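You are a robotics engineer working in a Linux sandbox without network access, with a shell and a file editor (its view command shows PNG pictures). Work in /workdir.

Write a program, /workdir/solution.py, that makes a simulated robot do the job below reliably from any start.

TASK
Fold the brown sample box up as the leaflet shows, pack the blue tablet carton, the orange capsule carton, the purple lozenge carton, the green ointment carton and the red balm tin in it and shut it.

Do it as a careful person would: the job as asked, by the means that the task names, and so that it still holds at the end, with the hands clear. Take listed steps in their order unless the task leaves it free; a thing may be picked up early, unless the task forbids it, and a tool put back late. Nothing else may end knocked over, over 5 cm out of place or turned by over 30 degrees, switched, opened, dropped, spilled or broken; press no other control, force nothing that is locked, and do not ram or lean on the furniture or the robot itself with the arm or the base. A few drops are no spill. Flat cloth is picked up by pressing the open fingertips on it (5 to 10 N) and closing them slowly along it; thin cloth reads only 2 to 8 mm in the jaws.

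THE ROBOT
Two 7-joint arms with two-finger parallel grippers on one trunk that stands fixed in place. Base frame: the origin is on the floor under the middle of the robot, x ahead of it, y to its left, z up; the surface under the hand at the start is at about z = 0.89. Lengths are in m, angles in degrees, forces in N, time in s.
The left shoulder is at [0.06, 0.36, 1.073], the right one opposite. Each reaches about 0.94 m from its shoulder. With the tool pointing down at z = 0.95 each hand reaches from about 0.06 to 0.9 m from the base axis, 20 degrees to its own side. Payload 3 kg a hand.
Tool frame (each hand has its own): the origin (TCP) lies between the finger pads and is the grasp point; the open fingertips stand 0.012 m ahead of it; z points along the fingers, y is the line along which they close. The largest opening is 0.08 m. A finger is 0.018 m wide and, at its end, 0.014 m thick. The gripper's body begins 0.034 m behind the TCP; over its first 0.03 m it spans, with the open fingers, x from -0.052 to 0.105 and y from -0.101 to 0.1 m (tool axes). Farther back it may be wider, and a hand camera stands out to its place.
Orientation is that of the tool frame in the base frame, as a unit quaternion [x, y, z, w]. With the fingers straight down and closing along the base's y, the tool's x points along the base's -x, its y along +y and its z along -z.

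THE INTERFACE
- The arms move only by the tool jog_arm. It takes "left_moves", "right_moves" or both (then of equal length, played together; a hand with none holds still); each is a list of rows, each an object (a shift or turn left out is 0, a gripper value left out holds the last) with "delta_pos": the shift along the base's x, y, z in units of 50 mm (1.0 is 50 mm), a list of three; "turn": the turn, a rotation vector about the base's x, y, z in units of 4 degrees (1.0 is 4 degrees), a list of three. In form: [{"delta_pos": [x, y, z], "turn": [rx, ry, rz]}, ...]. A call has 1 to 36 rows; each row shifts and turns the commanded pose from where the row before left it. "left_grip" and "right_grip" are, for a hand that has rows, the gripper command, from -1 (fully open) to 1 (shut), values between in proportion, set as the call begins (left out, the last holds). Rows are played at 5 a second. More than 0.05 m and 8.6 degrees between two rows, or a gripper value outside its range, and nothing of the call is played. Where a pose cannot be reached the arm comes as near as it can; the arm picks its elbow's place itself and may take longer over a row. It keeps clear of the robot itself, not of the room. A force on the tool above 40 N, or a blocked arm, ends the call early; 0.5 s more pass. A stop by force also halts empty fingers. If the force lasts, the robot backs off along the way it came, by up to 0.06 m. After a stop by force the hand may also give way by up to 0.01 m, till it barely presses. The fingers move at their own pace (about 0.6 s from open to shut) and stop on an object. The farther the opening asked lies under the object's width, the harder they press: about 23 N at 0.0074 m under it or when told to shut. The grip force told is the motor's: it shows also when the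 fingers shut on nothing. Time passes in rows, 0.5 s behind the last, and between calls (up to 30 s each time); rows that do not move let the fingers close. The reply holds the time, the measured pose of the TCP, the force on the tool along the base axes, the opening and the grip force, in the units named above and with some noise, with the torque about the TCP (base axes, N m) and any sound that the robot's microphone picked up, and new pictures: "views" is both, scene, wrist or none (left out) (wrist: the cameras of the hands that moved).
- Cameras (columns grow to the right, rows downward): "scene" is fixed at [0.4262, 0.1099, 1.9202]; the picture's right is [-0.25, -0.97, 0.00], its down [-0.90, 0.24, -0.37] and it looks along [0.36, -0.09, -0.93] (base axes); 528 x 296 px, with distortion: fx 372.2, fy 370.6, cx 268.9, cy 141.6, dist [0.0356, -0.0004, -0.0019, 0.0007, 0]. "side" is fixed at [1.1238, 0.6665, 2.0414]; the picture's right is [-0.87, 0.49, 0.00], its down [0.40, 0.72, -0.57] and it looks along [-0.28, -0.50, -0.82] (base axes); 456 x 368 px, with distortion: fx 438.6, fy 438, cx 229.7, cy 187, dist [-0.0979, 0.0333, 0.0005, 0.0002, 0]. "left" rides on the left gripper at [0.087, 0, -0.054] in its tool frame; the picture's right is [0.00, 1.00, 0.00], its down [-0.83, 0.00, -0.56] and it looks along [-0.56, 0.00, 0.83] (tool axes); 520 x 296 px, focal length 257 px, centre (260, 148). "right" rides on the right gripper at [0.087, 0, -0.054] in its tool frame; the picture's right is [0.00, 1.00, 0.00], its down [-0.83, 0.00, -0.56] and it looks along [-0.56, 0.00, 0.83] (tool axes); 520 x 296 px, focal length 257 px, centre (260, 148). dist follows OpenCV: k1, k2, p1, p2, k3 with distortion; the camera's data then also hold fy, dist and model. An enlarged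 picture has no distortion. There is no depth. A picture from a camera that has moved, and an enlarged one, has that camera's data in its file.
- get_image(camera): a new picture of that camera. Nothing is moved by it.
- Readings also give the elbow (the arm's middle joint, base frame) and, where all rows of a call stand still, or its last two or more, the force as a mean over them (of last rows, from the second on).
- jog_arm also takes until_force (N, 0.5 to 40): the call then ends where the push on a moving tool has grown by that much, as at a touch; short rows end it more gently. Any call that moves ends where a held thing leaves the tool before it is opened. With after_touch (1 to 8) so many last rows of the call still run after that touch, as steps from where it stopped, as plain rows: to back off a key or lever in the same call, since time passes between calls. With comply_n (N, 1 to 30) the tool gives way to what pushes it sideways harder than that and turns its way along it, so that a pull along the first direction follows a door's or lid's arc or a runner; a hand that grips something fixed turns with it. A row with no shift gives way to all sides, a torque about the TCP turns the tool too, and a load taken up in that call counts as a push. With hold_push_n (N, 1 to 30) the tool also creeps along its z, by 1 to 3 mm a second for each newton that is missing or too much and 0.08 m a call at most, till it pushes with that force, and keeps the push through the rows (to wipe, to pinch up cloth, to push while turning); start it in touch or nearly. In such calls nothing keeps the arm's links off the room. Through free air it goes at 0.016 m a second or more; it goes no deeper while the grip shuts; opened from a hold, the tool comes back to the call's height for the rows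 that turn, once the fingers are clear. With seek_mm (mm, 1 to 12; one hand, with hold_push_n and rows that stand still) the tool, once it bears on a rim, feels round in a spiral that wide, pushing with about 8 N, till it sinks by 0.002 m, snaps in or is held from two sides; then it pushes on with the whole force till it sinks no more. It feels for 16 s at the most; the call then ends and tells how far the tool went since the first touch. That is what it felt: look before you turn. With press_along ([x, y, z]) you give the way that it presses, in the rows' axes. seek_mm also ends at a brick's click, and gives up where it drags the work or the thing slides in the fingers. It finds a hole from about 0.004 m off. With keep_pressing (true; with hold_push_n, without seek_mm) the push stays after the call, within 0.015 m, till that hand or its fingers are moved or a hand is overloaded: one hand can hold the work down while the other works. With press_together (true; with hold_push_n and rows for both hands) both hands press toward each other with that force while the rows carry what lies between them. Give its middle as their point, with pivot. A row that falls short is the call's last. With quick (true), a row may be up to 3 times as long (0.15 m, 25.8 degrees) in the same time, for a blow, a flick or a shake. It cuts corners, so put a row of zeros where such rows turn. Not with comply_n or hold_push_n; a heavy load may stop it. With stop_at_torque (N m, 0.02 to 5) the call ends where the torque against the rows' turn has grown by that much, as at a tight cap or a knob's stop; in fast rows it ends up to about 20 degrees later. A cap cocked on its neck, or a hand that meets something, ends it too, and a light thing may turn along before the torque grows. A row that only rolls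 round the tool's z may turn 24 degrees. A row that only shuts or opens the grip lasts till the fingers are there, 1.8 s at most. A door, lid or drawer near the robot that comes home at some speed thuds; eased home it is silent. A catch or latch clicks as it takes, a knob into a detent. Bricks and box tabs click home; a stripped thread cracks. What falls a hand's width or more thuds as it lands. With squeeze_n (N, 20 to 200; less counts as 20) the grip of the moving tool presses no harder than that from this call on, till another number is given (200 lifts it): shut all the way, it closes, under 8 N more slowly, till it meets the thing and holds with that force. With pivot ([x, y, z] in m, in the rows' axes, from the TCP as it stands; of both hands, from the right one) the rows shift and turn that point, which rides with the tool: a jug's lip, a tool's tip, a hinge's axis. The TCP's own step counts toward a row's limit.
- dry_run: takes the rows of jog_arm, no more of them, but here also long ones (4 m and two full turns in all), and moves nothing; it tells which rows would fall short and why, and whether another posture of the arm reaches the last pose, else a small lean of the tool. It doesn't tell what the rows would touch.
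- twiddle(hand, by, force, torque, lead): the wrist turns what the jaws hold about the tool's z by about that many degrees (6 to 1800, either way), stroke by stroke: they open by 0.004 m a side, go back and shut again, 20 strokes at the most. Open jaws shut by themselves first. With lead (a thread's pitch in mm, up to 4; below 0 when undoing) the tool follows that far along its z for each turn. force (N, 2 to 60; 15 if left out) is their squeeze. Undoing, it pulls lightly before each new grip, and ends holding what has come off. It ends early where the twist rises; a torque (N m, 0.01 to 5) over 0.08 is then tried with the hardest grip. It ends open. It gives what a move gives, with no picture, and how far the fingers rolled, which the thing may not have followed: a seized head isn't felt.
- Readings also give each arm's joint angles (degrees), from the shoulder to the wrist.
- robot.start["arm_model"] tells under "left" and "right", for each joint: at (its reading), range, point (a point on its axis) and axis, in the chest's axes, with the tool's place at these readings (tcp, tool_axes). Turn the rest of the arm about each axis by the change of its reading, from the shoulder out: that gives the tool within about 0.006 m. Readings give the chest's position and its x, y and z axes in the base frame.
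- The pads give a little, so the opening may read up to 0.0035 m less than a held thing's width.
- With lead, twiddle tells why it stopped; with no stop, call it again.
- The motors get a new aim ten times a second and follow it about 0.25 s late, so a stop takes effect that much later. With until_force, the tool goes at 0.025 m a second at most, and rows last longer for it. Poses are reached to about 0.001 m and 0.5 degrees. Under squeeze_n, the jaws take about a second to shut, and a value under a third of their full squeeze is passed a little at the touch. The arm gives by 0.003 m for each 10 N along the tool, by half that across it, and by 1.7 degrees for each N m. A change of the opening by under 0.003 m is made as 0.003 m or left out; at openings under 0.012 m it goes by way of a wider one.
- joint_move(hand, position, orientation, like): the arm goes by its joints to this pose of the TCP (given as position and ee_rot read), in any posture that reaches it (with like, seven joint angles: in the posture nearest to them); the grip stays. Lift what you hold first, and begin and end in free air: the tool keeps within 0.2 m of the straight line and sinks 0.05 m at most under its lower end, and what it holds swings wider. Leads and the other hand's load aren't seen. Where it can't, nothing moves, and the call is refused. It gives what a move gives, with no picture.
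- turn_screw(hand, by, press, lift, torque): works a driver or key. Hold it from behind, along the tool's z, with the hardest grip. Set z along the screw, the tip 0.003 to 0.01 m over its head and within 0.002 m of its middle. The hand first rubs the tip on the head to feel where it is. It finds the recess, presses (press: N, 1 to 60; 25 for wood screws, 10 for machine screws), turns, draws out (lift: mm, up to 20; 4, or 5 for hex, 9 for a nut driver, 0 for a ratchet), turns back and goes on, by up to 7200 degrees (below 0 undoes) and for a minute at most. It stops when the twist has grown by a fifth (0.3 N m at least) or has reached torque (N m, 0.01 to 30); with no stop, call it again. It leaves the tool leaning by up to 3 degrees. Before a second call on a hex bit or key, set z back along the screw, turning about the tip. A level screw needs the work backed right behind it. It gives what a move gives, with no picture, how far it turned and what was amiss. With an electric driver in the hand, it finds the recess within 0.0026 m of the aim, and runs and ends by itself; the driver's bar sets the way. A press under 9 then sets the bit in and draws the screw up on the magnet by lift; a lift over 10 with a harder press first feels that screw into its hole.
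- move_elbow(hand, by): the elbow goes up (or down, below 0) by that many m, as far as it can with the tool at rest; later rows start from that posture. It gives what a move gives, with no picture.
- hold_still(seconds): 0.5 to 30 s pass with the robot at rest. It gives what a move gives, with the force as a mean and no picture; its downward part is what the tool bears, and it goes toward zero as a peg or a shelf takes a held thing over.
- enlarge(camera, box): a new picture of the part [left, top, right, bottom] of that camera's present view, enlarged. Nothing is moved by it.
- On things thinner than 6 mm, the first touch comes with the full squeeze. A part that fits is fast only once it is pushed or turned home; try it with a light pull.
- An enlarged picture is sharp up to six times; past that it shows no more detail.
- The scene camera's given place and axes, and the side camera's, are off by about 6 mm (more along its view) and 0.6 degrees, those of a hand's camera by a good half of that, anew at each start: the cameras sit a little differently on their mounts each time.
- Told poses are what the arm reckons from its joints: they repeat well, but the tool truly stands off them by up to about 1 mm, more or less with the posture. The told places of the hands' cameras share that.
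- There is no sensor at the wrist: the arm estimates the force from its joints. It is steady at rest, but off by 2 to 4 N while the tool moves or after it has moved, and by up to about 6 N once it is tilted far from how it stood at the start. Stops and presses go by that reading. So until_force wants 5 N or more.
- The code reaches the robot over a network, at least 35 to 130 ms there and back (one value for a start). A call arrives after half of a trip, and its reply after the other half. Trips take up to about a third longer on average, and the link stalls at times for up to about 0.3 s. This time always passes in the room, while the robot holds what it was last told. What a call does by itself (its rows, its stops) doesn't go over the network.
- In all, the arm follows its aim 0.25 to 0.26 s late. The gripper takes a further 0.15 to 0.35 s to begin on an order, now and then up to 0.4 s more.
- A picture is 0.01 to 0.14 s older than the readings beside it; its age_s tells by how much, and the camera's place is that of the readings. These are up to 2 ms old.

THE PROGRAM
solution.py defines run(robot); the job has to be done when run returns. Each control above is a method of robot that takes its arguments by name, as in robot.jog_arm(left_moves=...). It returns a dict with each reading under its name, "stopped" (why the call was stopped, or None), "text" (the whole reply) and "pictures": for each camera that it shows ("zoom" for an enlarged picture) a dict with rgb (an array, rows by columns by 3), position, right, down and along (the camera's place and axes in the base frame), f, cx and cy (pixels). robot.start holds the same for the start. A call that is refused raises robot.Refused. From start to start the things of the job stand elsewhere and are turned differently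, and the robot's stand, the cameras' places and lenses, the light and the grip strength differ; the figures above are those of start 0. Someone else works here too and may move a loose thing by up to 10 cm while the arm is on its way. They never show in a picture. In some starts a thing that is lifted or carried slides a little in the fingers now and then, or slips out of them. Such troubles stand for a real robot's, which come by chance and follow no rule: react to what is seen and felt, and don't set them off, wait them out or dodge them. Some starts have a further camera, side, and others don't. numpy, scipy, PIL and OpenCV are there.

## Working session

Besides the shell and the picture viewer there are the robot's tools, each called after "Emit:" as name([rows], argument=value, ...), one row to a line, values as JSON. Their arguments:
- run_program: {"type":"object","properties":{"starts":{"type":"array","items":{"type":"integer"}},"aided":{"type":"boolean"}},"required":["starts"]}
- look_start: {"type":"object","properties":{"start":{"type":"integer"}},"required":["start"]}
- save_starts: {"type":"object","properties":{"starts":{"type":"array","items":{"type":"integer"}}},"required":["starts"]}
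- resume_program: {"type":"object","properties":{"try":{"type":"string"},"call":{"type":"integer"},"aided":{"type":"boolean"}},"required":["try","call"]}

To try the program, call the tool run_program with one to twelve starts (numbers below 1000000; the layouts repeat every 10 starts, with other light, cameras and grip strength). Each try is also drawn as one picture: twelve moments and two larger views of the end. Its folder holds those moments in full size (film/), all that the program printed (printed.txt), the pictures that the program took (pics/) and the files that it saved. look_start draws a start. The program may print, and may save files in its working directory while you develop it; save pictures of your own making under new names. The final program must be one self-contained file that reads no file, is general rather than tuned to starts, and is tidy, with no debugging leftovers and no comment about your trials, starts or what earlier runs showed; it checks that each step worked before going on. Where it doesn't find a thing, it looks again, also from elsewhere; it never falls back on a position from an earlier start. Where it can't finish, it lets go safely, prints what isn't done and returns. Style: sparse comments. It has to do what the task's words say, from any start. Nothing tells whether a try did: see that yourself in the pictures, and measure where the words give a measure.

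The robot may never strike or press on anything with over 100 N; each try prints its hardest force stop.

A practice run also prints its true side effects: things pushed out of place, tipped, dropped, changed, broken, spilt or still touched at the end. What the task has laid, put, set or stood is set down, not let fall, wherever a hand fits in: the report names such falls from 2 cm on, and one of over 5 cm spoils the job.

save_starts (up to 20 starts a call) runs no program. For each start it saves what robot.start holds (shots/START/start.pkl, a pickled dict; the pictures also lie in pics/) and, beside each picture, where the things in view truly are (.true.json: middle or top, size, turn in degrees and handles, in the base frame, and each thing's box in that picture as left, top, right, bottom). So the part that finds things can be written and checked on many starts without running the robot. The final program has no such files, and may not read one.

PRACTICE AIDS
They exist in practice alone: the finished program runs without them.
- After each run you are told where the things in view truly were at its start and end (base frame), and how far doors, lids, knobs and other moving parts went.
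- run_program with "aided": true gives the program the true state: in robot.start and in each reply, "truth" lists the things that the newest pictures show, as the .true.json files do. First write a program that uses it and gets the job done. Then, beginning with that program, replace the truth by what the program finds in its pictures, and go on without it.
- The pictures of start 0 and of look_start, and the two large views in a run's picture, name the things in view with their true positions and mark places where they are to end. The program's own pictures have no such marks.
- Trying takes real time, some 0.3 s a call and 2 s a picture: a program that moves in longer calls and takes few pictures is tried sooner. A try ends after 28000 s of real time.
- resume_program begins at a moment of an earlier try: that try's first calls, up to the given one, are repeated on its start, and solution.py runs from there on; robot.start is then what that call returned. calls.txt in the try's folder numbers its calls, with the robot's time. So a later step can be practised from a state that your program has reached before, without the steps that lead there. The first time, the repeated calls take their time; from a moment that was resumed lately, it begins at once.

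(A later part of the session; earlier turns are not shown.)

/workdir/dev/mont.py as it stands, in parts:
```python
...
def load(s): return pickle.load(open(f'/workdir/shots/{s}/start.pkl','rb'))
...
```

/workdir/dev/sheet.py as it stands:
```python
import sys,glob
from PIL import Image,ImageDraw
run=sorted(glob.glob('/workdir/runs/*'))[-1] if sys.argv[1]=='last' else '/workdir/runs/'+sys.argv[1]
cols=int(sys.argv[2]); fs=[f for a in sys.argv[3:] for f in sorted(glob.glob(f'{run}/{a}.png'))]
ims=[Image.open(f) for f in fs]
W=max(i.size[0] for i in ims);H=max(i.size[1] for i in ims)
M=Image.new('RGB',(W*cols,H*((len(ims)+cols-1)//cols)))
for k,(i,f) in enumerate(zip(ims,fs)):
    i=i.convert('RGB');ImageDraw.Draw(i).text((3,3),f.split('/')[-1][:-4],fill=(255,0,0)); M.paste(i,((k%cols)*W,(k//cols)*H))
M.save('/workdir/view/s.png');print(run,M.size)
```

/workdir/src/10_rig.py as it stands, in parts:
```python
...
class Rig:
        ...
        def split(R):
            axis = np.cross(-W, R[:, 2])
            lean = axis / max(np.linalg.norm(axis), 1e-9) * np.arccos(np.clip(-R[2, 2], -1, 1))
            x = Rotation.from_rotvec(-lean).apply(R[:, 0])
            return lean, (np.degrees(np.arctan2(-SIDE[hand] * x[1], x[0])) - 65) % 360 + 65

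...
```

```bash
cd /workdir; cp -r src dev/src_050; grep -v "^\[\|^before\|^elbow\|^packed\|^look\|^raised" runs/050_start33/printed.txt | sed 's/| Ns=.*//; s/| [LR] \[[^|]*|/|/2' | cut -c1-170 | sed -n '5,75p'
```

```text
  up t=686 | L [-45  60 163] e[0 0 0] F[ 0  0 -1] o0.0 g0 | R [-45 -70  25] e[1 0 6] F[-2 -1 12] o9.4 g32 
BOX [0.6207 0.041 ] -0.0 tilt 0 Ns=89.3 Fs=89.2 NBe=85.3 FBe=85.0 back=39.6 lid=9.2 flap=51.6 Nw=92.0 Fw=91.0
ITEM blue tablet carton [0.614, -0.298, 0.903] -106.0 0 [  -6.5 -339.    13. ]
ITEM blue tablet carton [0.614, -0.298, 0.903] -106.0 0 [  -6.5 -339.    13. ]
  at blue tablet carton lean 0 hit 0 t=724 | R [  -7 -339   14] e[0 0 0] F[-1  0  2] o57.8 g0 | L [ 10 183 223] e[0 0 0] F[ 1 -1 -1] o79.7 g0 |  
  lift t=726 | R [  -7 -340   39] e[ 0 -1  0] F[-1  0  0] o40.6 g24 | L [ 10 183 223] e[0 0 0] F[ 1 -1 -1] o79.7 g0 | NBe=85.3 FBe=85.0 front=89.4 top=88.2 back=39.6 lid=
  over t=732 | R [-37  23  69] e[-1  1  0] F[-2  0  3] o40.6 g24 | L [ 10 183 223] e[0 0 0] F[1 0 0] o79.7 g0 
  low hit 0 t=735 | R [-43  30  18] e[-1  1  1] F[-2 -1  2] o40.6 g25 | L [ 10 183 223] e[0 0 0] F[1 0 0] o79.7 g0 |  
  down t=736 | R [-43  29  13] e[0 0 0] F[-2  2  3] o40.6 g24 | L [ 10 183 223] e[0 0 0] F[1 0 0] o79.7 g0 |  
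  pushed hit 0 t=745 | R [-25  29   9] e[-1  0  0] F[-2 -1  2] o0.0 g22 | L [ 10 183 223] e[0 0 0] F[1 0 0] o79.7 g0 |  
ITEM blue tablet carton [0.557, 0.072, 0.902] -90.0 0 [-63.8  30.9  12. ]
BOX [0.6206 0.0411] -0.2 tilt 0 Fs=89.2 FFe=89.6 front=89.4 top=88.2 inner=90.9 lid=9.2 flap=51.6 Nw=92.0 Fw=91.0
ITEM orange capsule carton [0.686, -0.318, 0.903] -106.0 0 [  66.8 -358.9   13. ]
ITEM orange capsule carton [0.686, -0.318, 0.903] -106.0 0 [  66.8 -358.9   13. ]
  at orange capsule carton lean 0 hit 0 t=764 | R [  67 -358   13] e[ 0  1 -1] F[-1 -1  3] o57.8 g0 | L [ -1 312 223] e[0 0 0] F[-1 -1  0] o79.7 g0 |  
  lift t=767 | R [  67 -358   39] e[0 1 0] F[-2  1  2] o40.6 g24 | L [  0 312 223] e[0 0 0] F[-1 -1  0] o79.7 g0 | FFe=89.6 front=89.4 top=88.2 inner=90.9 lid=9.2 flap=51
  over t=773 | R [37 22 68] e[ 1  0 -1] F[-1  0  0] o40.6 g24 | L [ -1 312 223] e[0 0 0] F[ 0 -1  0] o79.7 g0 | Fs=89.2 FFe=89.6 NBe=85.3 FBe=85.0 front=89.4 top=88.2 inn
  low hit 0 t=776 | R [43 30 17] e[1 1 0] F[-1  0  0] o40.6 g24 | L [ -1 312 223] e[0 0 0] F[-1 -1 -1] o79.7 g0 |  
  down t=778 | R [43 29 12] e[0 0 0] F[0 1 1] o40.6 g24 | L [ -1 312 223] e[0 0 0] F[-1 -1 -1] o79.7 g0 |  
  pushed hit 0 t=786 | R [24 29  9] e[0 0 0] F[-1 -1  1] o0.0 g22 | L [ -1 312 223] e[0 0 0] F[-1 -1  0] o79.7 g0 |  
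ITEM orange capsule carton [0.683, 0.069, 0.902] -90.0 0 [62.3 28.1 12. ]
BOX [0.6205 0.041 ] 0.0 tilt 0 FFe=89.6 front=89.4 top=88.2 inner=90.9 lid=9.2 flap=51.6 Nw=92.0 Fw=91.0
ITEM purple lozenge carton [0.741, 0.519, 0.899] -180.0 0 [120.5 478.    9. ]
ITEM purple lozenge carton [0.741, 0.519, 0.899] -180.0 0 [120.5 478.    9. ]
  at purple lozenge carton lean 0 hit 0 t=811 | L [ 98 479   5] e[-1  1 -1] F[0 0 0] o55.6 g0 | R [   0 -187  223] e[0 0 0] F[-3  1  5] o80.0 g0 |  
  lift t=813 | L [ 98 478  30] e[-1  0 -1] F[-1 -1 -1] o37.4 g26 | R [   0 -187  223] e[0 0 0] F[-3  2  5] o80.0 g0 
  over t=826 | L [  7 -20  64] e[ 1  1 -1] F[-1 -2 -2] o37.4 g25 | R [   0 -187  223] e[0 0 0] F[-2  2  5] o80.0 g0 
  low hit 0 t=830 | L [ 20 -20  13] e[0 1 0] F[ 0  0 -1] o37.4 g25 | R [   0 -187  223] e[0 0 0] F[-2  2  5] o80.0 g0 |  
  down t=832 | L [ 20 -20   8] e[0 0 0] F[ 1  0 -1] o37.4 g26 | R [   0 -187  223] e[0 0 0] F[-2  2  5] o80.0 g0 |  
  pushed hit 0 t=840 | L [ 20 -15   9] e[0 0 0] F[ 0  0 -1] o0.0 g25 | R [   0 -187  223] e[0 0 0] F[-1  2  4] o80.0 g0 |  
ITEM purple lozenge carton [0.641, 0.073, 0.902] -90.0 0 [20.5 32.  12. ]
BOX [0.6205 0.041 ] 0.0 tilt 0 FFe=89.6 front=89.4 top=88.2 inner=90.9 lid=9.2 flap=51.6 Nw=91.9 Fw=91.0
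ITEM green ointment carton [0.74, 0.43, 0.9] -179.0 0 [119.5 389.   10. ]
ITEM green ointment carton [0.74, 0.43, 0.9] -179.0 0 [119.5 389.   10. ]
  at green ointment carton lean 0 hit 0 t=865 | L [ 90 388   5] e[ 0  0 -1] F[ 0 -1 -2] o43.0 g0 | R [   0 -188  224] e[0 0 0] F[-3  0  4] o80.0 g0 |  
  lift t=867 | L [ 90 388  30] e[ 0  0 -1] F[ 0  0 -2] o26.1 g23 | R [   0 -188  224] e[0 0 0] F[-3  0  4] o80.0 g0 | Fs=89.1 front=89.4 top=88.2 inner=90.9 lid=9.2 flap=
  over t=879 | L [-19 -21  64] e[ 1  1 -1] F[ 0 -1 -1] o26.1 g23 | R [   0 -188  224] e[0 0 0] F[-1  1  3] o80.0 g0 
  low hit 0 t=882 | L [-20 -22  12] e[ 2  0 -1] F[ 0  0 -1] o26.1 g23 | R [   0 -188  224] e[0 0 0] F[-1  1  3] o80.0 g0 |  
  down t=884 | L [-20 -22   8] e[0 0 0] F[-1 -1 -1] o26.1 g23 | R [   0 -188  224] e[0 0 0] F[-1  1  3] o80.0 g0 |  
ITEM green ointment carton [0.6, 0.048, 0.903] -90.0 0 [-20.5   7.   13. ]
BOX [0.6205 0.041 ] 0.0 tilt 0 NFe=89.6 FFe=89.6 front=89.4 top=88.2 inner=90.9 lid=9.2 flap=51.6 Nw=91.9 Fw=91.0
ITEM red balm tin [0.758, -0.338, 0.903] -106.0 0 [ 137.5 -379.    13. ]
ITEM red balm tin [0.758, -0.338, 0.903] -106.0 0 [ 137.5 -379.    13. ]
  at red balm tin lean 0 hit 0 t=907 | R [ 137 -379   14] e[0 0 0] F[-1  1  3] o63.1 g0 | L [  0 312 223] e[0 0 0] F[ 0 -1 -1] o80.0 g0 |  
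  lift t=910 | R [ 138 -379   39] e[0 0 0] F[-1 -1  1] o45.5 g25 | L [  0 312 223] e[0 0 0] F[ 0 -1 -1] o80.0 g0 | FFe=89.6 FBe=85.0 back=39.5 lid=9.2 flap=51.6 Nw=91.9 F
  over t=915 | R [ 37 -37  69] e[-1 -1  0] F[-1  1  1] o45.5 g26 | L [  1 312 224] e[0 0 1] F[ 0  0 -1] o80.0 g0 
  low hit 0 t=918 | R [ 37 -32  17] e[-1 -1  0] F[-1 -1  0] o45.5 g25 | L [  1 312 224] e[0 0 1] F[ 0  0 -1] o80.0 g0 |  
  down t=920 | R [ 37 -32  13] e[0 0 0] F[-1 -1  1] o45.5 g26 | L [  1 312 224] e[0 0 0] F[ 0  0 -1] o80.0 g0 |  
ITEM red balm tin [0.658, 0.008, 0.902] -105.0 0 [ 37.5 -33.   12. ]
BOX [0.6206 0.0411] -0.2 tilt 0 Fs=89.1 FFe=89.6 front=89.4 top=88.2 inner=90.9 lid=9.2 flap=51.6 Nw=91.9 Fw=91.0
BOX [0.6206 0.0409] -0.2 tilt 0 Ns=89.3 front=89.4 top=88.2 inner=90.9 lid=9.2 flap=51.6 Nw=91.9 Fw=91.0
  150 t=956 | R [  0 -67  58] e[1 0 9] F[-1  1 22] o49.5 g0 | L [ 1 48 68] e[1 0 1] F[-1  1  0] o71.8 g0 | NBe=90.0 FBe=90.1 front=89.4 top=88.3 inner=90.8 back=90.5 lid=
  158 t=961 | R [   0 -105   97] e[0 0 0] F[-3  2  3] o49.5 g0 | L [ 1 43 61] e[ 1 -1  1] F[-1  0  1] o72.2 g0 | NBe=90.0 FBe=90.0 front=89.4 top=88.3 inner=90.8 back=90.
  flap 53 t=963 | R [  0 -88  87] e[ 0 -1  0] F[-2  0  5] o49.7 g0 | L [ 1 44 61] e[1 0 2] F[-2  1  2] o72.0 g0 | NBe=89.6 FBe=89.6 front=89.4 top=88.3 inner=90.8 back=90
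  flap 55 t=964 | R [  0 -83  84] e[ 0 -1  0] F[-1  0  4] o49.5 g0 | L [ 1 44 61] e[1 1 2] F[-2  2  2] o71.9 g0 | NBe=89.6 FBe=89.6 front=89.4 top=88.3 inner=90.8 back=89
  flap 65 t=966 | R [  0 -78  77] e[ 0  0 -1] F[-1 -1  4] o49.5 g0 | L [ 1 44 60] e[1 0 1] F[0 2 1] o71.9 g0 | NBe=89.6 FBe=89.6 front=89.4 top=88.3 inner=90.8 back=89.9 
  flap 75 t=967 | R [  0 -74  72] e[ 0 -1 -1] F[-3 -1  5] o49.7 g0 | L [ 1 43 60] e[1 0 1] F[-1  1  0] o71.9 g0 | NBe=89.5 FBe=89.5 front=89.4 top=88.3 inner=90.8 back=89
  flap 85 t=968 | R [  0 -69  70] e[ 0 -1  1] F[-2 -3  6] o49.5 g0 | L [ 1 44 60] e[1 1 1] F[-1  2 -1] o72.3 g1 | NBe=89.3 FBe=89.3 front=89.4 top=88.3 inner=90.8 back=86
  flap 95 t=970 | R [  1 -65  67] e[ 1 -2  1] F[-2 -4  5] o49.5 g0 | L [ 1 44 60] e[1 1 1] F[-1  3  0] o72.4 g2 | NBe=89.3 FBe=89.3 front=89.4 top=88.3 inner=90.8 back=86
  flap 105 t=971 | R [  1 -60  65] e[ 1 -2  0] F[-2 -3  4] o49.5 g0 | L [ 1 45 60] e[1 1 1] F[-1  3  0] o72.4 g2 | NBe=89.3 FBe=89.3 front=89.4 top=88.3 inner=90.8 back=8
  flap 110 t=972 | R [  0 -58  64] e[ 0 -2 -1] F[-2 -3  4] o49.5 g0 | L [ 1 45 60] e[1 1 1] F[-1  3  0] o72.4 g1 | NBe=89.3 FBe=89.3 front=89.4 top=88.3 inner=90.8 back=8
  down t=973 | R [  0 -59  58] e[ 0 -1  0] F[-2  0  4] o49.5 g0 | L [ 2 44 55] e[2 1 4] F[-3  3  5] o72.7 g2 | NBe=89.3 FBe=89.3 front=89.4 top=88.3 inner=90.8 back=86.1 
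  push 167 t=974 | R [  1 -60  58] e[ 1 -2 -1] F[-2 -2  4] o49.5 g0 | L [ 2 44 53] e[2 1 4] F[-1  3  7] o72.5 g2 | NBe=89.2 FBe=89.2 front=89.4 top=88.3 inner=90.8 back=8
  push 170 t=975 | R [  1 -60  57] e[ 1 -3 -1] F[-2 -3  3] o49.5 g0 | L [ 2 43 52] e[2 1 5] F[-1  4  7] o72.4 g1 | NBe=89.3 FBe=89.3 front=89.4 top=88.3 inner=90.8 back=8
  push 173 t=976 | R [  1 -62  57] e[ 1 -4 -1] F[-3 -4  2] o49.5 g0 | L [ 2 43 50] e[2 1 5] F[-3  5  9] o72.2 g1 | NBe=89.3 FBe=89.3 front=89.4 top=88.3 inner=90.8 back=8
  back t=978 | R [  0 -65  58] e[ 0 -2 -1] F[-3  0  3] o49.4 g0 | L [ 2 43 49] e[2 1 5] F[-2  5  8] o72.3 g0 | NBe=89.3 FBe=89.3 front=89.3 top=88.3 inner=90.8 back=86.3 
  back t=979 | R [  0 -68  58] e[0 0 0] F[-4  3  7] o49.5 g0 | L [ 2 43 48] e[2 1 3] F[0 2 4] o72.5 g1 | NBe=89.3 FBe=89.3 front=89.4 top=88.3 inner=90.8 back=86.6 lid=84
  back t=980 | R [  0 -73  58] e[0 0 0] F[-3  2  6] o49.5 g0 | L [ 2 43 47] e[2 0 3] F[-1  2  4] o72.5 g1 | NBe=89.3 FBe=89.3 front=89.4 top=88.3 inner=90.8 back=86.7 lid
  shut t=984 | R [   0 -135   71] e[ 0  0 -1] F[-2  3  2] o49.5 g0 | L [ 1 41 40] e[1 0 1] F[0 1 0] o72.0 g0 | NBe=89.4 FBe=89.4 front=89.4 top=88.3 inner=90.8 back=87.8 
  free t=998 | R [   0 -135   71] e[ 0  0 -1] F[-3  3  3] o49.5 g0 | L [  1  58 134] e[ 1 -1  1] F[-1  0 -2] o80.0 g0 | NBe=89.4 FBe=89.4 front=89.4 top=88.3 inner=90.8 b
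shut t=997.5 [([19.2, 10.8, 2.0, 112.0, 19.3, 52.1, 10.0], [0.192, 0.3109, 1.368]), ([10.3, 19.5, 1.2, 118.1, 78.0, 61.9, 48.0], [0.2399, -0.3252, 1.343])]
```

View /workdir/runs/050_start33/film.png

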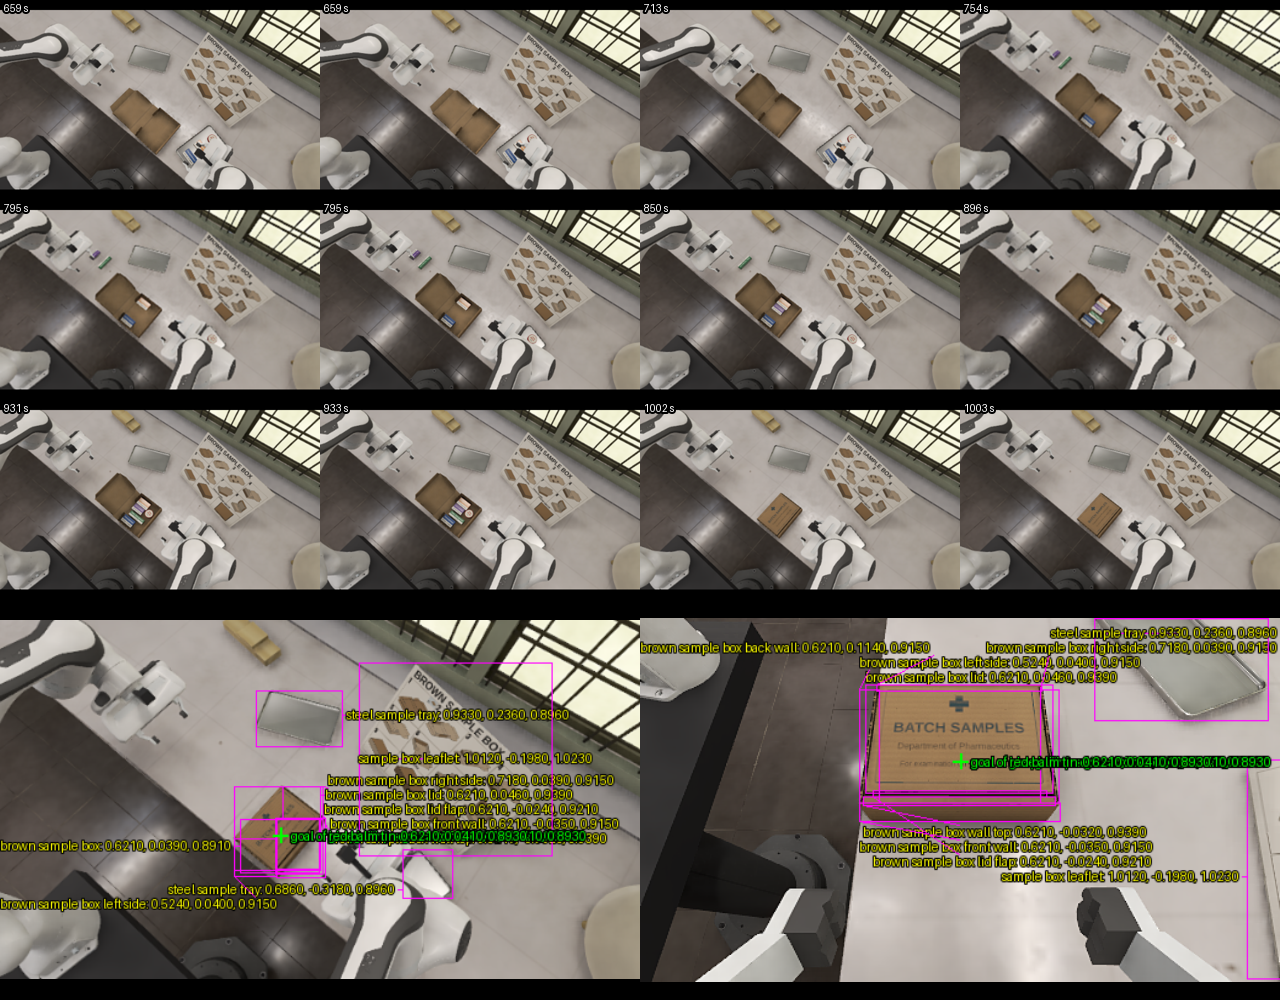

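```bash
cd /workdir; ls runs/041_start31/pics | grep png | tr '\n' ' '; echo; ls runs/041_start31/*.pkl; ls runs/050_start33/pics | grep png | tr '\n' ' '; ls runs/050_start33/*.pkl; ls runs/038_start12/pics | grep png | tr '\n' ' '
```

```text
000_left.png 000_right.png 000_scene.png 000_side.png 001_scene.png 002_side.png 003_left.png 004_right.png 005_left.png 008_left.png 014_left.png 020_left.png 023_left.png 029_left.png 038_scene.png 039_side.png 040_left.png 041_right.png 055_right.png 061_right.png 065_right.png 073_scene.png 074_side.png 075_left.png 076_right.png 085_scene.png 086_side.png 087_left.png 088_right.png 101_left.png 107_left.png 111_left.png 120_scene.png 121_side.png 122_left.png 123_right.png 150_scene.png 151_side.png 152_left.png 153_right.png 179_scene.png 180_side.png 181_left.png 182_right.png 191_right.png 194_right.png 196_right.png 199_right.png 201_right.png 203_right.png 205_right.png 207_right.png 209_right.png 212_right.png 218_scene.png 219_side.png 220_left.png 221_right.png 
runs/041_start31/truth_0050.pkl
runs/041_start31/truth_0172.pkl
runs/041_start31/truth_0241.pkl
runs/041_start31/truth_0311.pkl
runs/041_start31/truth_0377.pkl
392_right.png 393_scene.png 394_side.png 395_left.png 396_right.png 402_left.png 404_left.png 407_left.png 409_left.png 420_scene.png 421_side.png 422_left.png 423_right.png 424_right.png 426_right.png 431_right.png 433_right.png 441_right.png 444_scene.png 445_side.png 446_left.png 447_right.png 448_right.png 450_right.png 455_right.png 457_right.png 465_right.png 468_scene.png 469_side.png 470_left.png 471_right.png 472_left.png 475_left.png 480_left.png 485_left.png 494_left.png 496_scene.png 497_side.png 498_left.png 499_right.png 500_left.png 503_left.png 508_left.png 513_left.png 519_left.png 522_scene.png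 523_side.png 524_left.png 525_right.png 526_right.png 528_right.png 533_right.png 535_right.png 541_right.png 543_scene.png 544_side.png 545_left.png 546_right.png 548_scene.png 549_side.png 550_left.png 551_right.png 560_left.png 561_right.png 565_left.png 566_right.png 568_left.png 569_right.png 571_left.png 572_right.png 574_left.png 575_right.png 577_left.png 578_right.png 580_left.png 581_right.png 583_left.png 584_right.png 586_left.png 587_right.png 589_left.png 590_right.png 592_left.png 593_right.png 595_left.png 596_right.png 598_left.png 599_right.png 601_left.png 602_right.png 604_left.png 605_right.png 607_left.png 608_right.png 610_left.png 611_right.png 615_left.png 616_right.png 621_left.png 622_right.png 624_scene.png 625_side.png 626_left.png 627_right.png runs/050_start33/truth_0712.pkl
runs/050_start33/truth_0753.pkl
runs/050_start33/truth_0794.pkl
runs/050_start33/truth_0849.pkl
runs/050_start33/truth_0895.pkl
runs/050_start33/truth_0931.pkl
runs/050_start33/truth_0932.pkl
runs/050_start33/truth_1002.pkl
000_left.png 000_right.png 000_scene.png 000_side.png 001_scene.png 002_left.png 003_right.png 005_left.png 006_right.png 009_left.png 010_right.png 013_scene.png 014_side.png 015_left.png 016_right.png 
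```

```bash
cd /workdir; python3 dev/sheet.py 041_start31 4 pics/040_left pics/041_right pics/038_scene pics/039_side pics/122_left pics/123_right pics/120_scene pics/121_side pics/181_left pics/182_right pics/179_scene pics/180_side; cp view/s.png view/s1.png;  python3 dev/sheet.py 050_start33 4 pics/395_left pics/396_right pics/393_scene pics/394_side pics/422_left pics/423_right pics/420_scene pics/421_side pics/550_left pics/551_right pics/548_scene pics/549_side pics/626_left pics/627_right pics/624_scene pics/625_side
```

```text
/workdir/runs/041_start31 (2112, 1104)
/workdir/runs/050_start33 (2112, 1472)
```

View /workdir/view/s1.png

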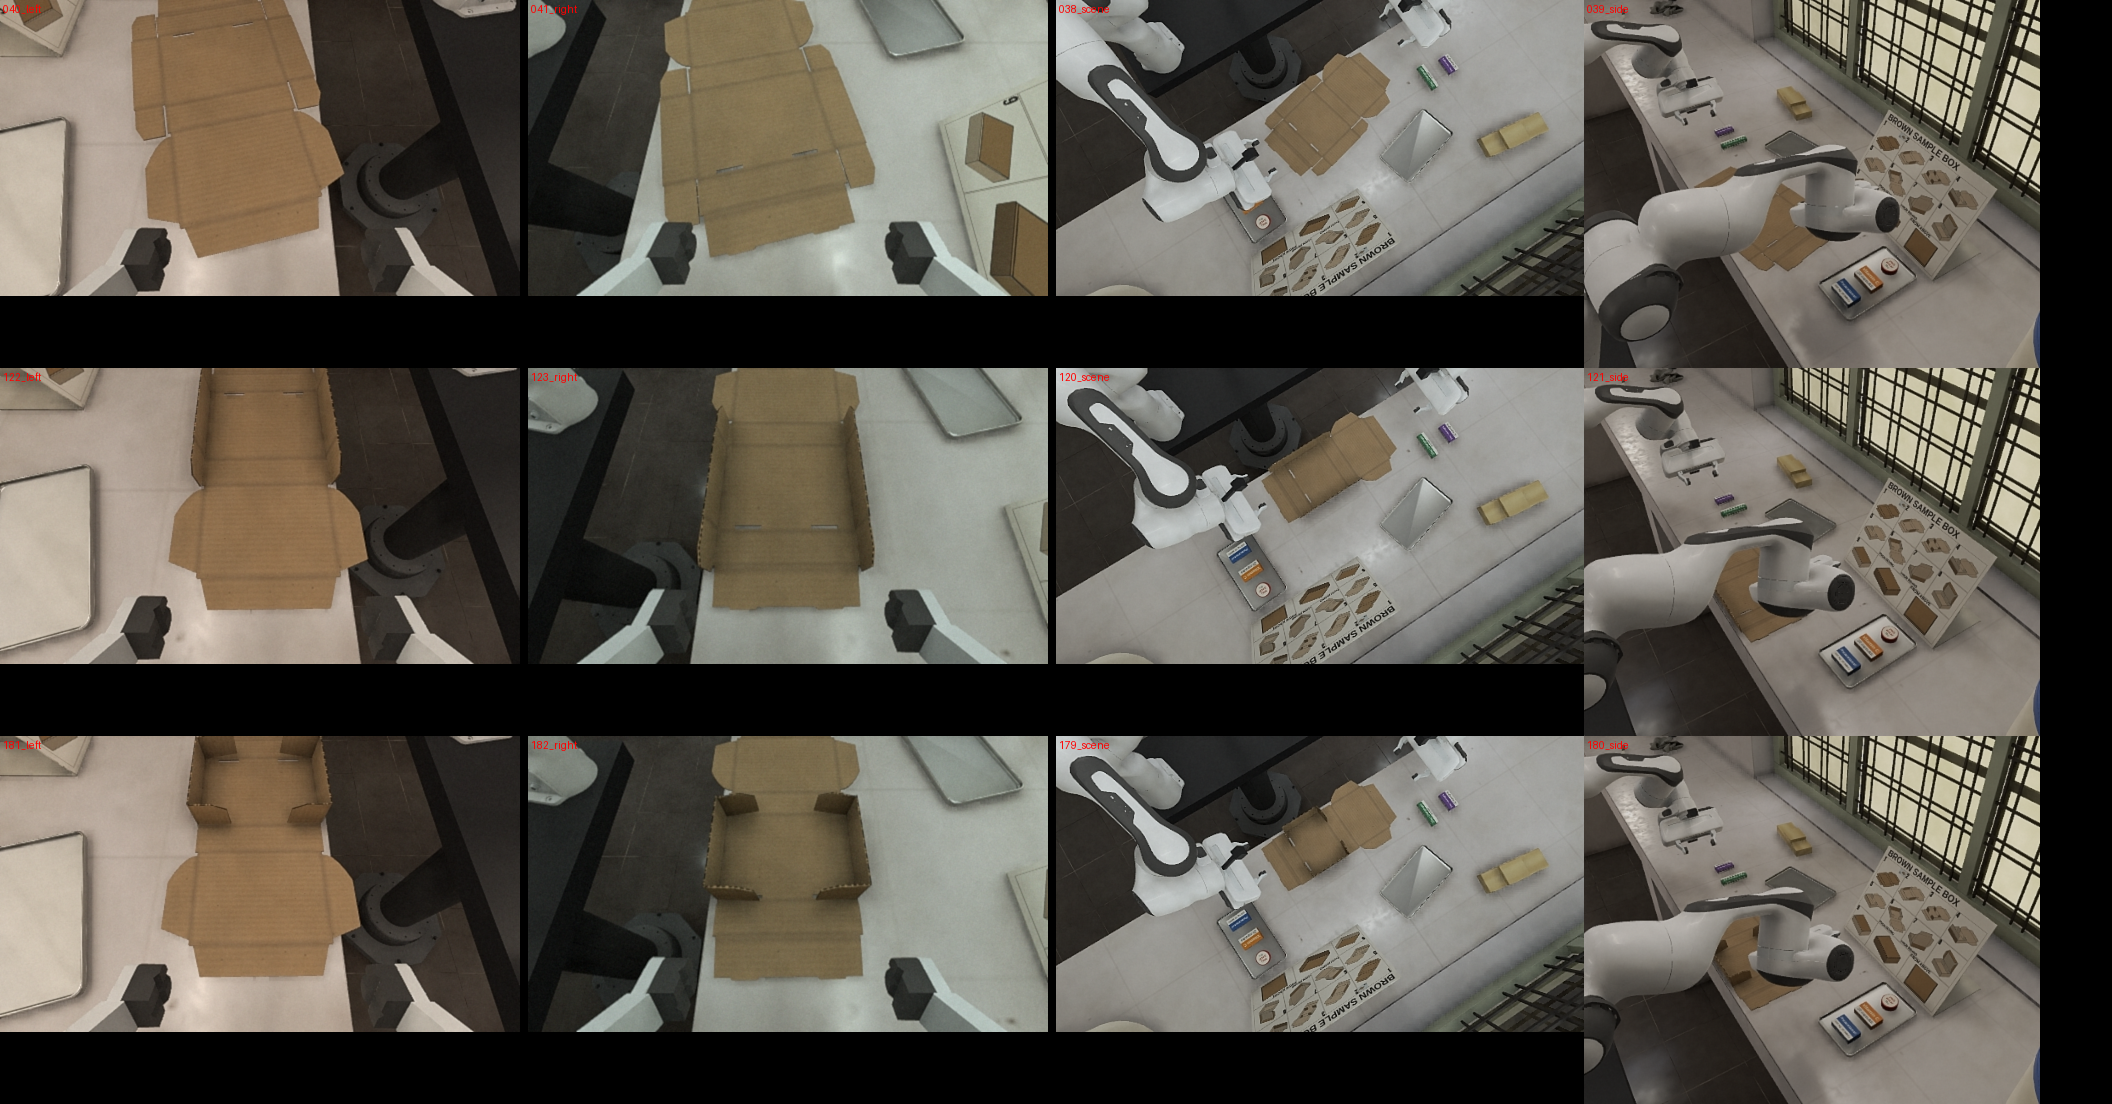

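View /workdir/view/s.png

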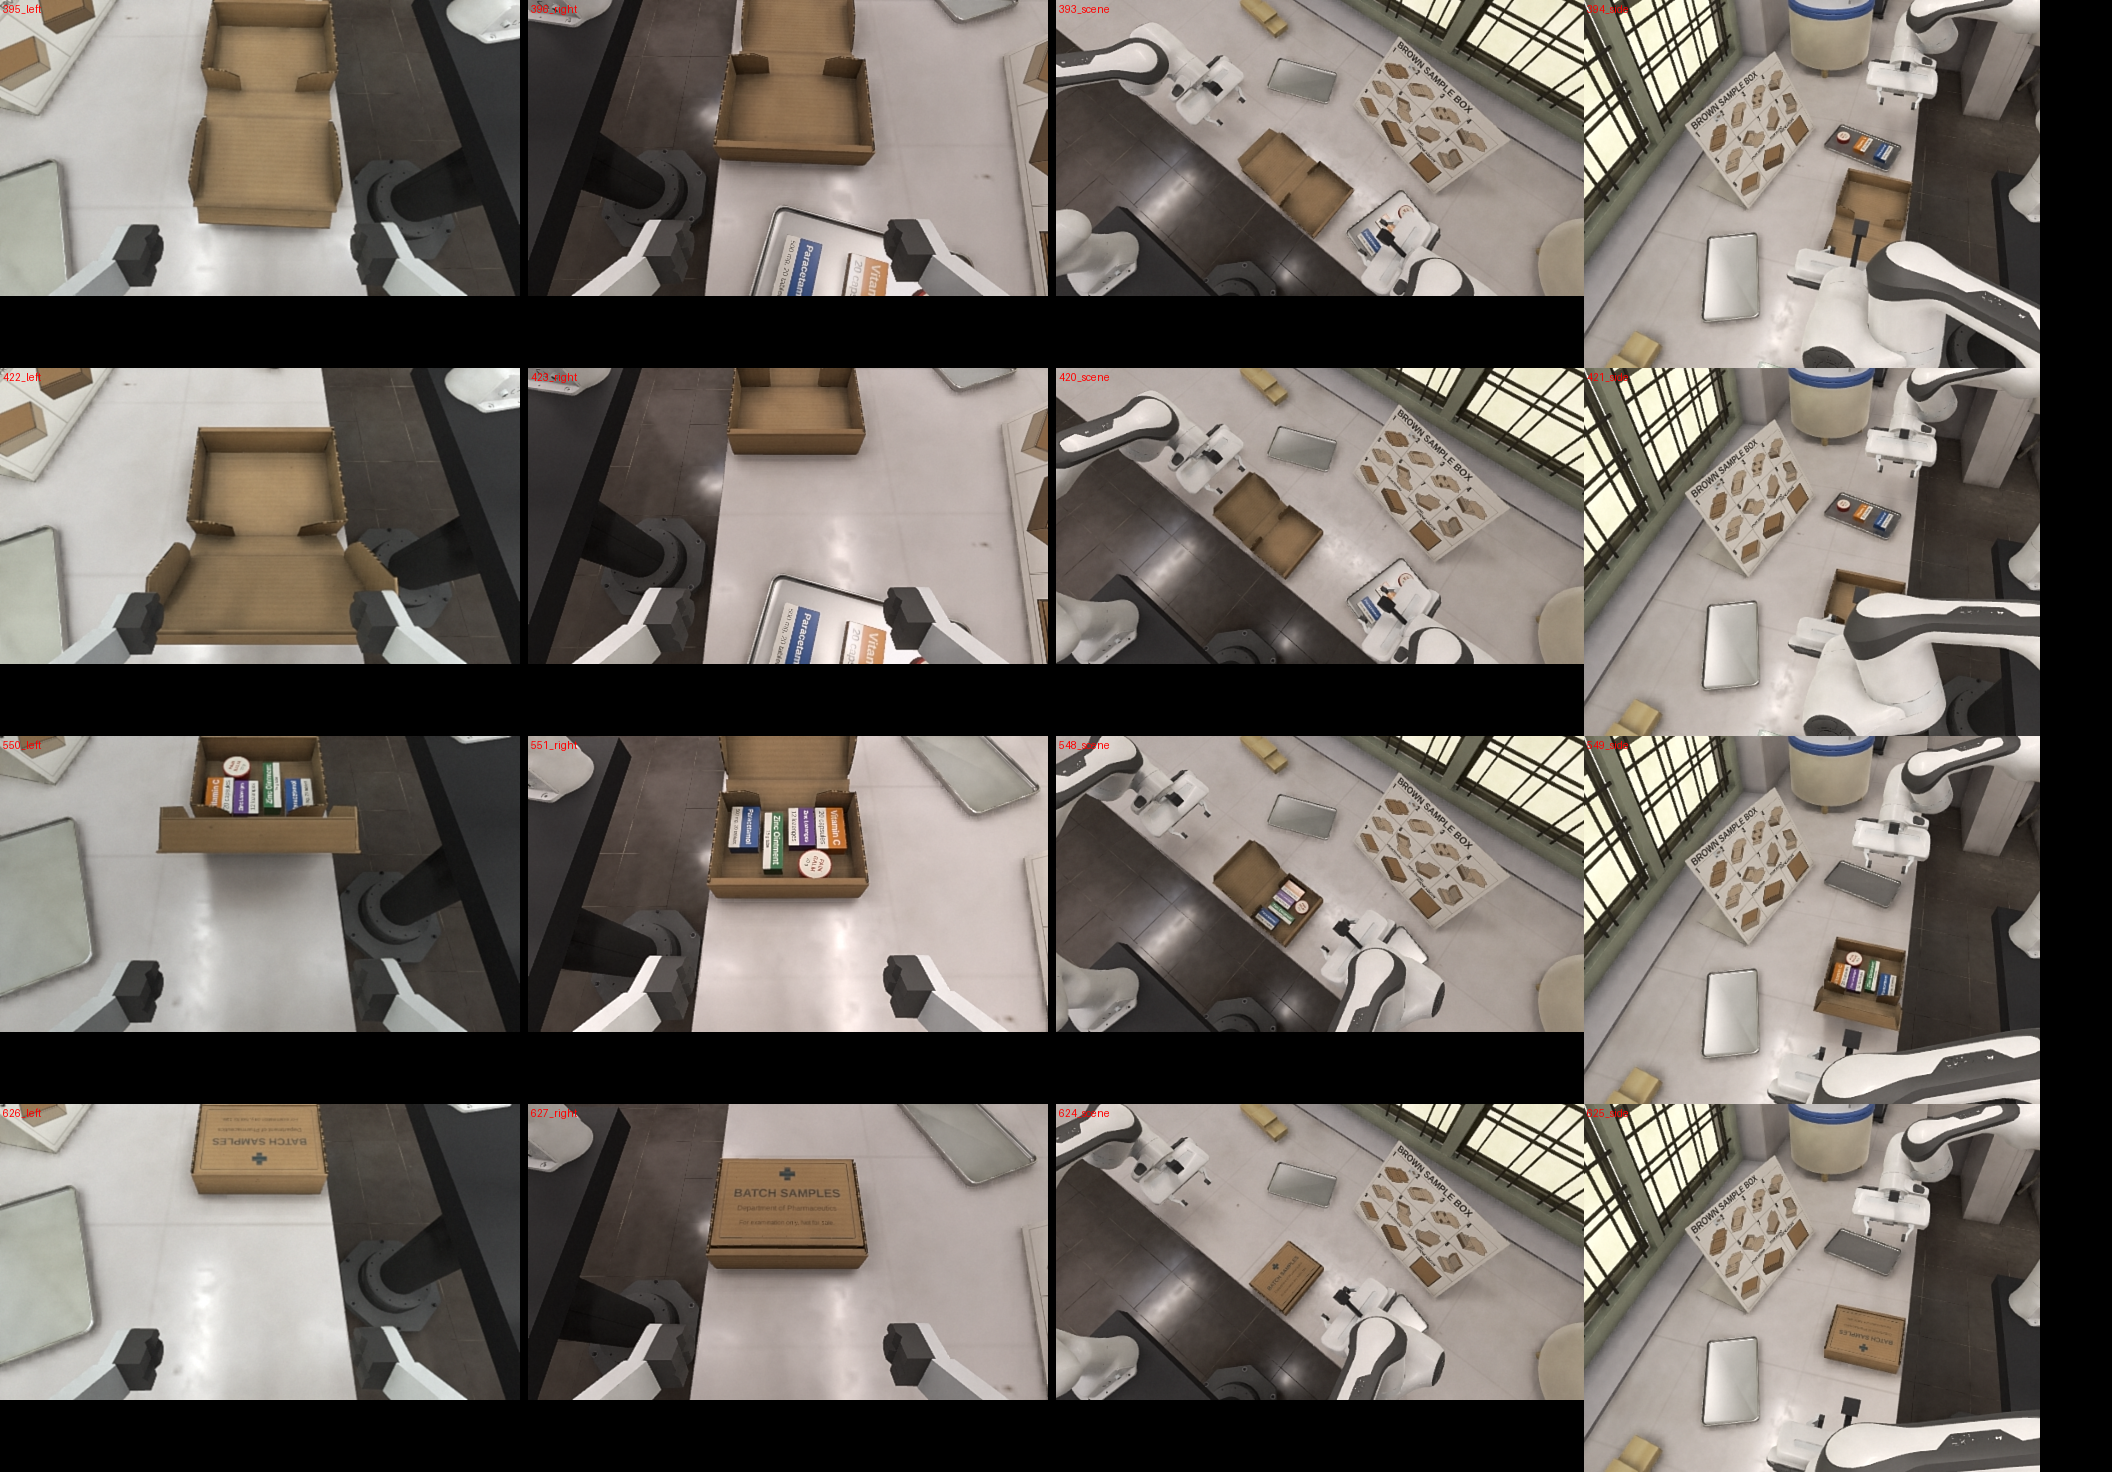

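```bash
cd /workdir; python3 dev/sheet.py 050_start33 4 pics/426_right pics/431_right pics/441_right pics/450_right pics/475_left pics/480_left pics/494_left pics/503_left pics/508_left pics/519_left pics/528_right pics/541_right; cp view/s.png view/s1.png; python3 - <<'E'
from PIL import Image
fs=[f'runs/041_start{s}/pics/{n}_left.png' for s in (31,33,36,37,38) for n in ('008','014','023','029')]
import os
M=Image.new('RGB',(520*4,296*5))
for k,f in enumerate(fs):
    if os.path.exists(f): M.paste(Image.open(f),(k%4*520,k//4*296))
    else: print('no',f)
M.save('view/s.png')
E
python3 - <<'E'
import json,glob
Z=set()
for f in sorted(glob.glob('/workdir/shots/*/pics/*scene.true.json')):
    d=json.load(open(f)); d=d if isinstance(d,list) else d.get('things',d)
    print(f.split('/')[3],[(t['name'][:6],t.get('foot_top_z',[0])[0],t['yaw']) for t in d if 'carton' in t['name'] or 'tin' in t['name'] or t['name']=='brown sample box'])
E
```

```text
/workdir/runs/050_start33 (2080, 888)
0 [('brown ', 0.89, 12.0), ('blue t', 0.894, -91.0), ('orange', 0.894, -91.0), ('purple', 0.894, -166.0), ('green ', 0.894, -166.0), ('red ba', 0.894, -91.0)]
1 [('brown ', 0.89, 13.0), ('blue t', 0.894, -88.0), ('orange', 0.894, -88.0), ('purple', 0.894, -165.0), ('green ', 0.894, -165.0), ('red ba', 0.894, -88.0)]
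10 [('brown ', 0.89, 12.0), ('blue t', 0.894, -91.0), ('orange', 0.894, -91.0), ('purple', 0.894, -166.0), ('green ', 0.894, -166.0), ('red ba', 0.894, -91.0)]
11 [('brown ', 0.89, 13.0), ('blue t', 0.894, -88.0), ('orange', 0.894, -88.0), ('purple', 0.894, -165.0), ('green ', 0.894, -165.0), ('red ba', 0.894, -88.0)]
12 [('brown ', 0.89, 12.0), ('blue t', 0.894, -80.0), ('orange', 0.894, -80.0), ('purple', 0.894, -166.0), ('green ', 0.894, -166.0), ('red ba', 0.894, -80.0)]
13 [('brown ', 0.89, -19.0), ('blue t', 0.894, -106.0), ('orange', 0.894, -106.0), ('purple', 0.894, -158.0), ('green ', 0.894, -158.0), ('red ba', 0.894, -106.0)]
14 [('brown ', 0.89, 11.0), ('blue t', 0.894, -86.0), ('orange', 0.894, -86.0), ('purple', 0.894, -156.0), ('green ', 0.894, -156.0), ('red ba', 0.894, -86.0)]
15 [('brown ', 0.89, 12.0), ('blue t', 0.894, -108.0), ('orange', 0.894, -108.0), ('purple', 0.894, -171.0), ('green ', 0.894, -171.0), ('red ba', 0.894, -108.0)]
16 [('brown ', 0.89, 18.0), ('blue t', 0.894, -108.0), ('orange', 0.894, -108.0), ('purple', 0.894, 171.0), ('green ', 0.894, 171.0), ('red ba', 0.894, -108.0)]
17 [('brown ', 0.89, -13.0), ('blue t', 0.894, -79.0), ('orange', 0.894, -79.0), ('purple', 0.894, 159.0), ('green ', 0.894, 159.0), ('red ba', 0.894, -79.0)]
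18 [('brown ', 0.89, 1.0), ('blue t', 0.894, -94.0), ('orange', 0.894, -94.0), ('purple', 0.894, 171.0), ('green ', 0.894, 171.0), ('red ba', 0.894, -94.0)]
19 [('brown ', 0.89, 7.0), ('blue t', 0.894, -89.0), ('orange', 0.894, -89.0), ('purple', 0.894, -179.0), ('green ', 0.894, -179.0), ('red ba', 0.894, -89.0)]
2 [('brown ', 0.89, 12.0), ('blue t', 0.894, -80.0), ('orange', 0.894, -80.0), ('purple', 0.894, -166.0), ('green ', 0.894, -166.0), ('red ba', 0.894, -80.0)]
3 [('brown ', 0.89, -19.0), ('blue t', 0.894, -106.0), ('orange', 0.894, -106.0), ('purple', 0.894, -158.0), ('green ', 0.894, -158.0), ('red ba', 0.894, -106.0)]
4 [('brown ', 0.89, 11.0), ('blue t', 0.894, -86.0), ('orange', 0.894, -86.0), ('purple', 0.894, -156.0), ('green ', 0.894, -156.0), ('red ba', 0.894, -86.0)]
5 [('brown ', 0.89, 12.0), ('blue t', 0.894, -108.0), ('orange', 0.894, -108.0), ('purple', 0.894, -171.0), ('green ', 0.894, -171.0), ('red ba', 0.894, -108.0)]
6 [('brown ', 0.89, 18.0), ('blue t', 0.894, -108.0), ('orange', 0.894, -108.0), ('purple', 0.894, 171.0), ('green ', 0.894, 171.0), ('red ba', 0.894, -108.0)]
7 [('brown ', 0.89, -13.0), ('blue t', 0.894, -79.0), ('orange', 0.894, -79.0), ('purple', 0.894, 159.0), ('green ', 0.894, 159.0), ('red ba', 0.894, -79.0)]
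8 [('brown ', 0.89, 1.0), ('blue t', 0.894, -94.0), ('orange', 0.894, -94.0), ('purple', 0.894, 170.0), ('green ', 0.894, 170.0), ('red ba', 0.894, -94.0)]
9 [('brown ', 0.89, 7.0), ('blue t', 0.894, -89.0), ('orange', 0.894, -89.0), ('purple', 0.894, -179.0), ('green ', 0.894, -179.0), ('red ba', 0.894, -89.0)]
```

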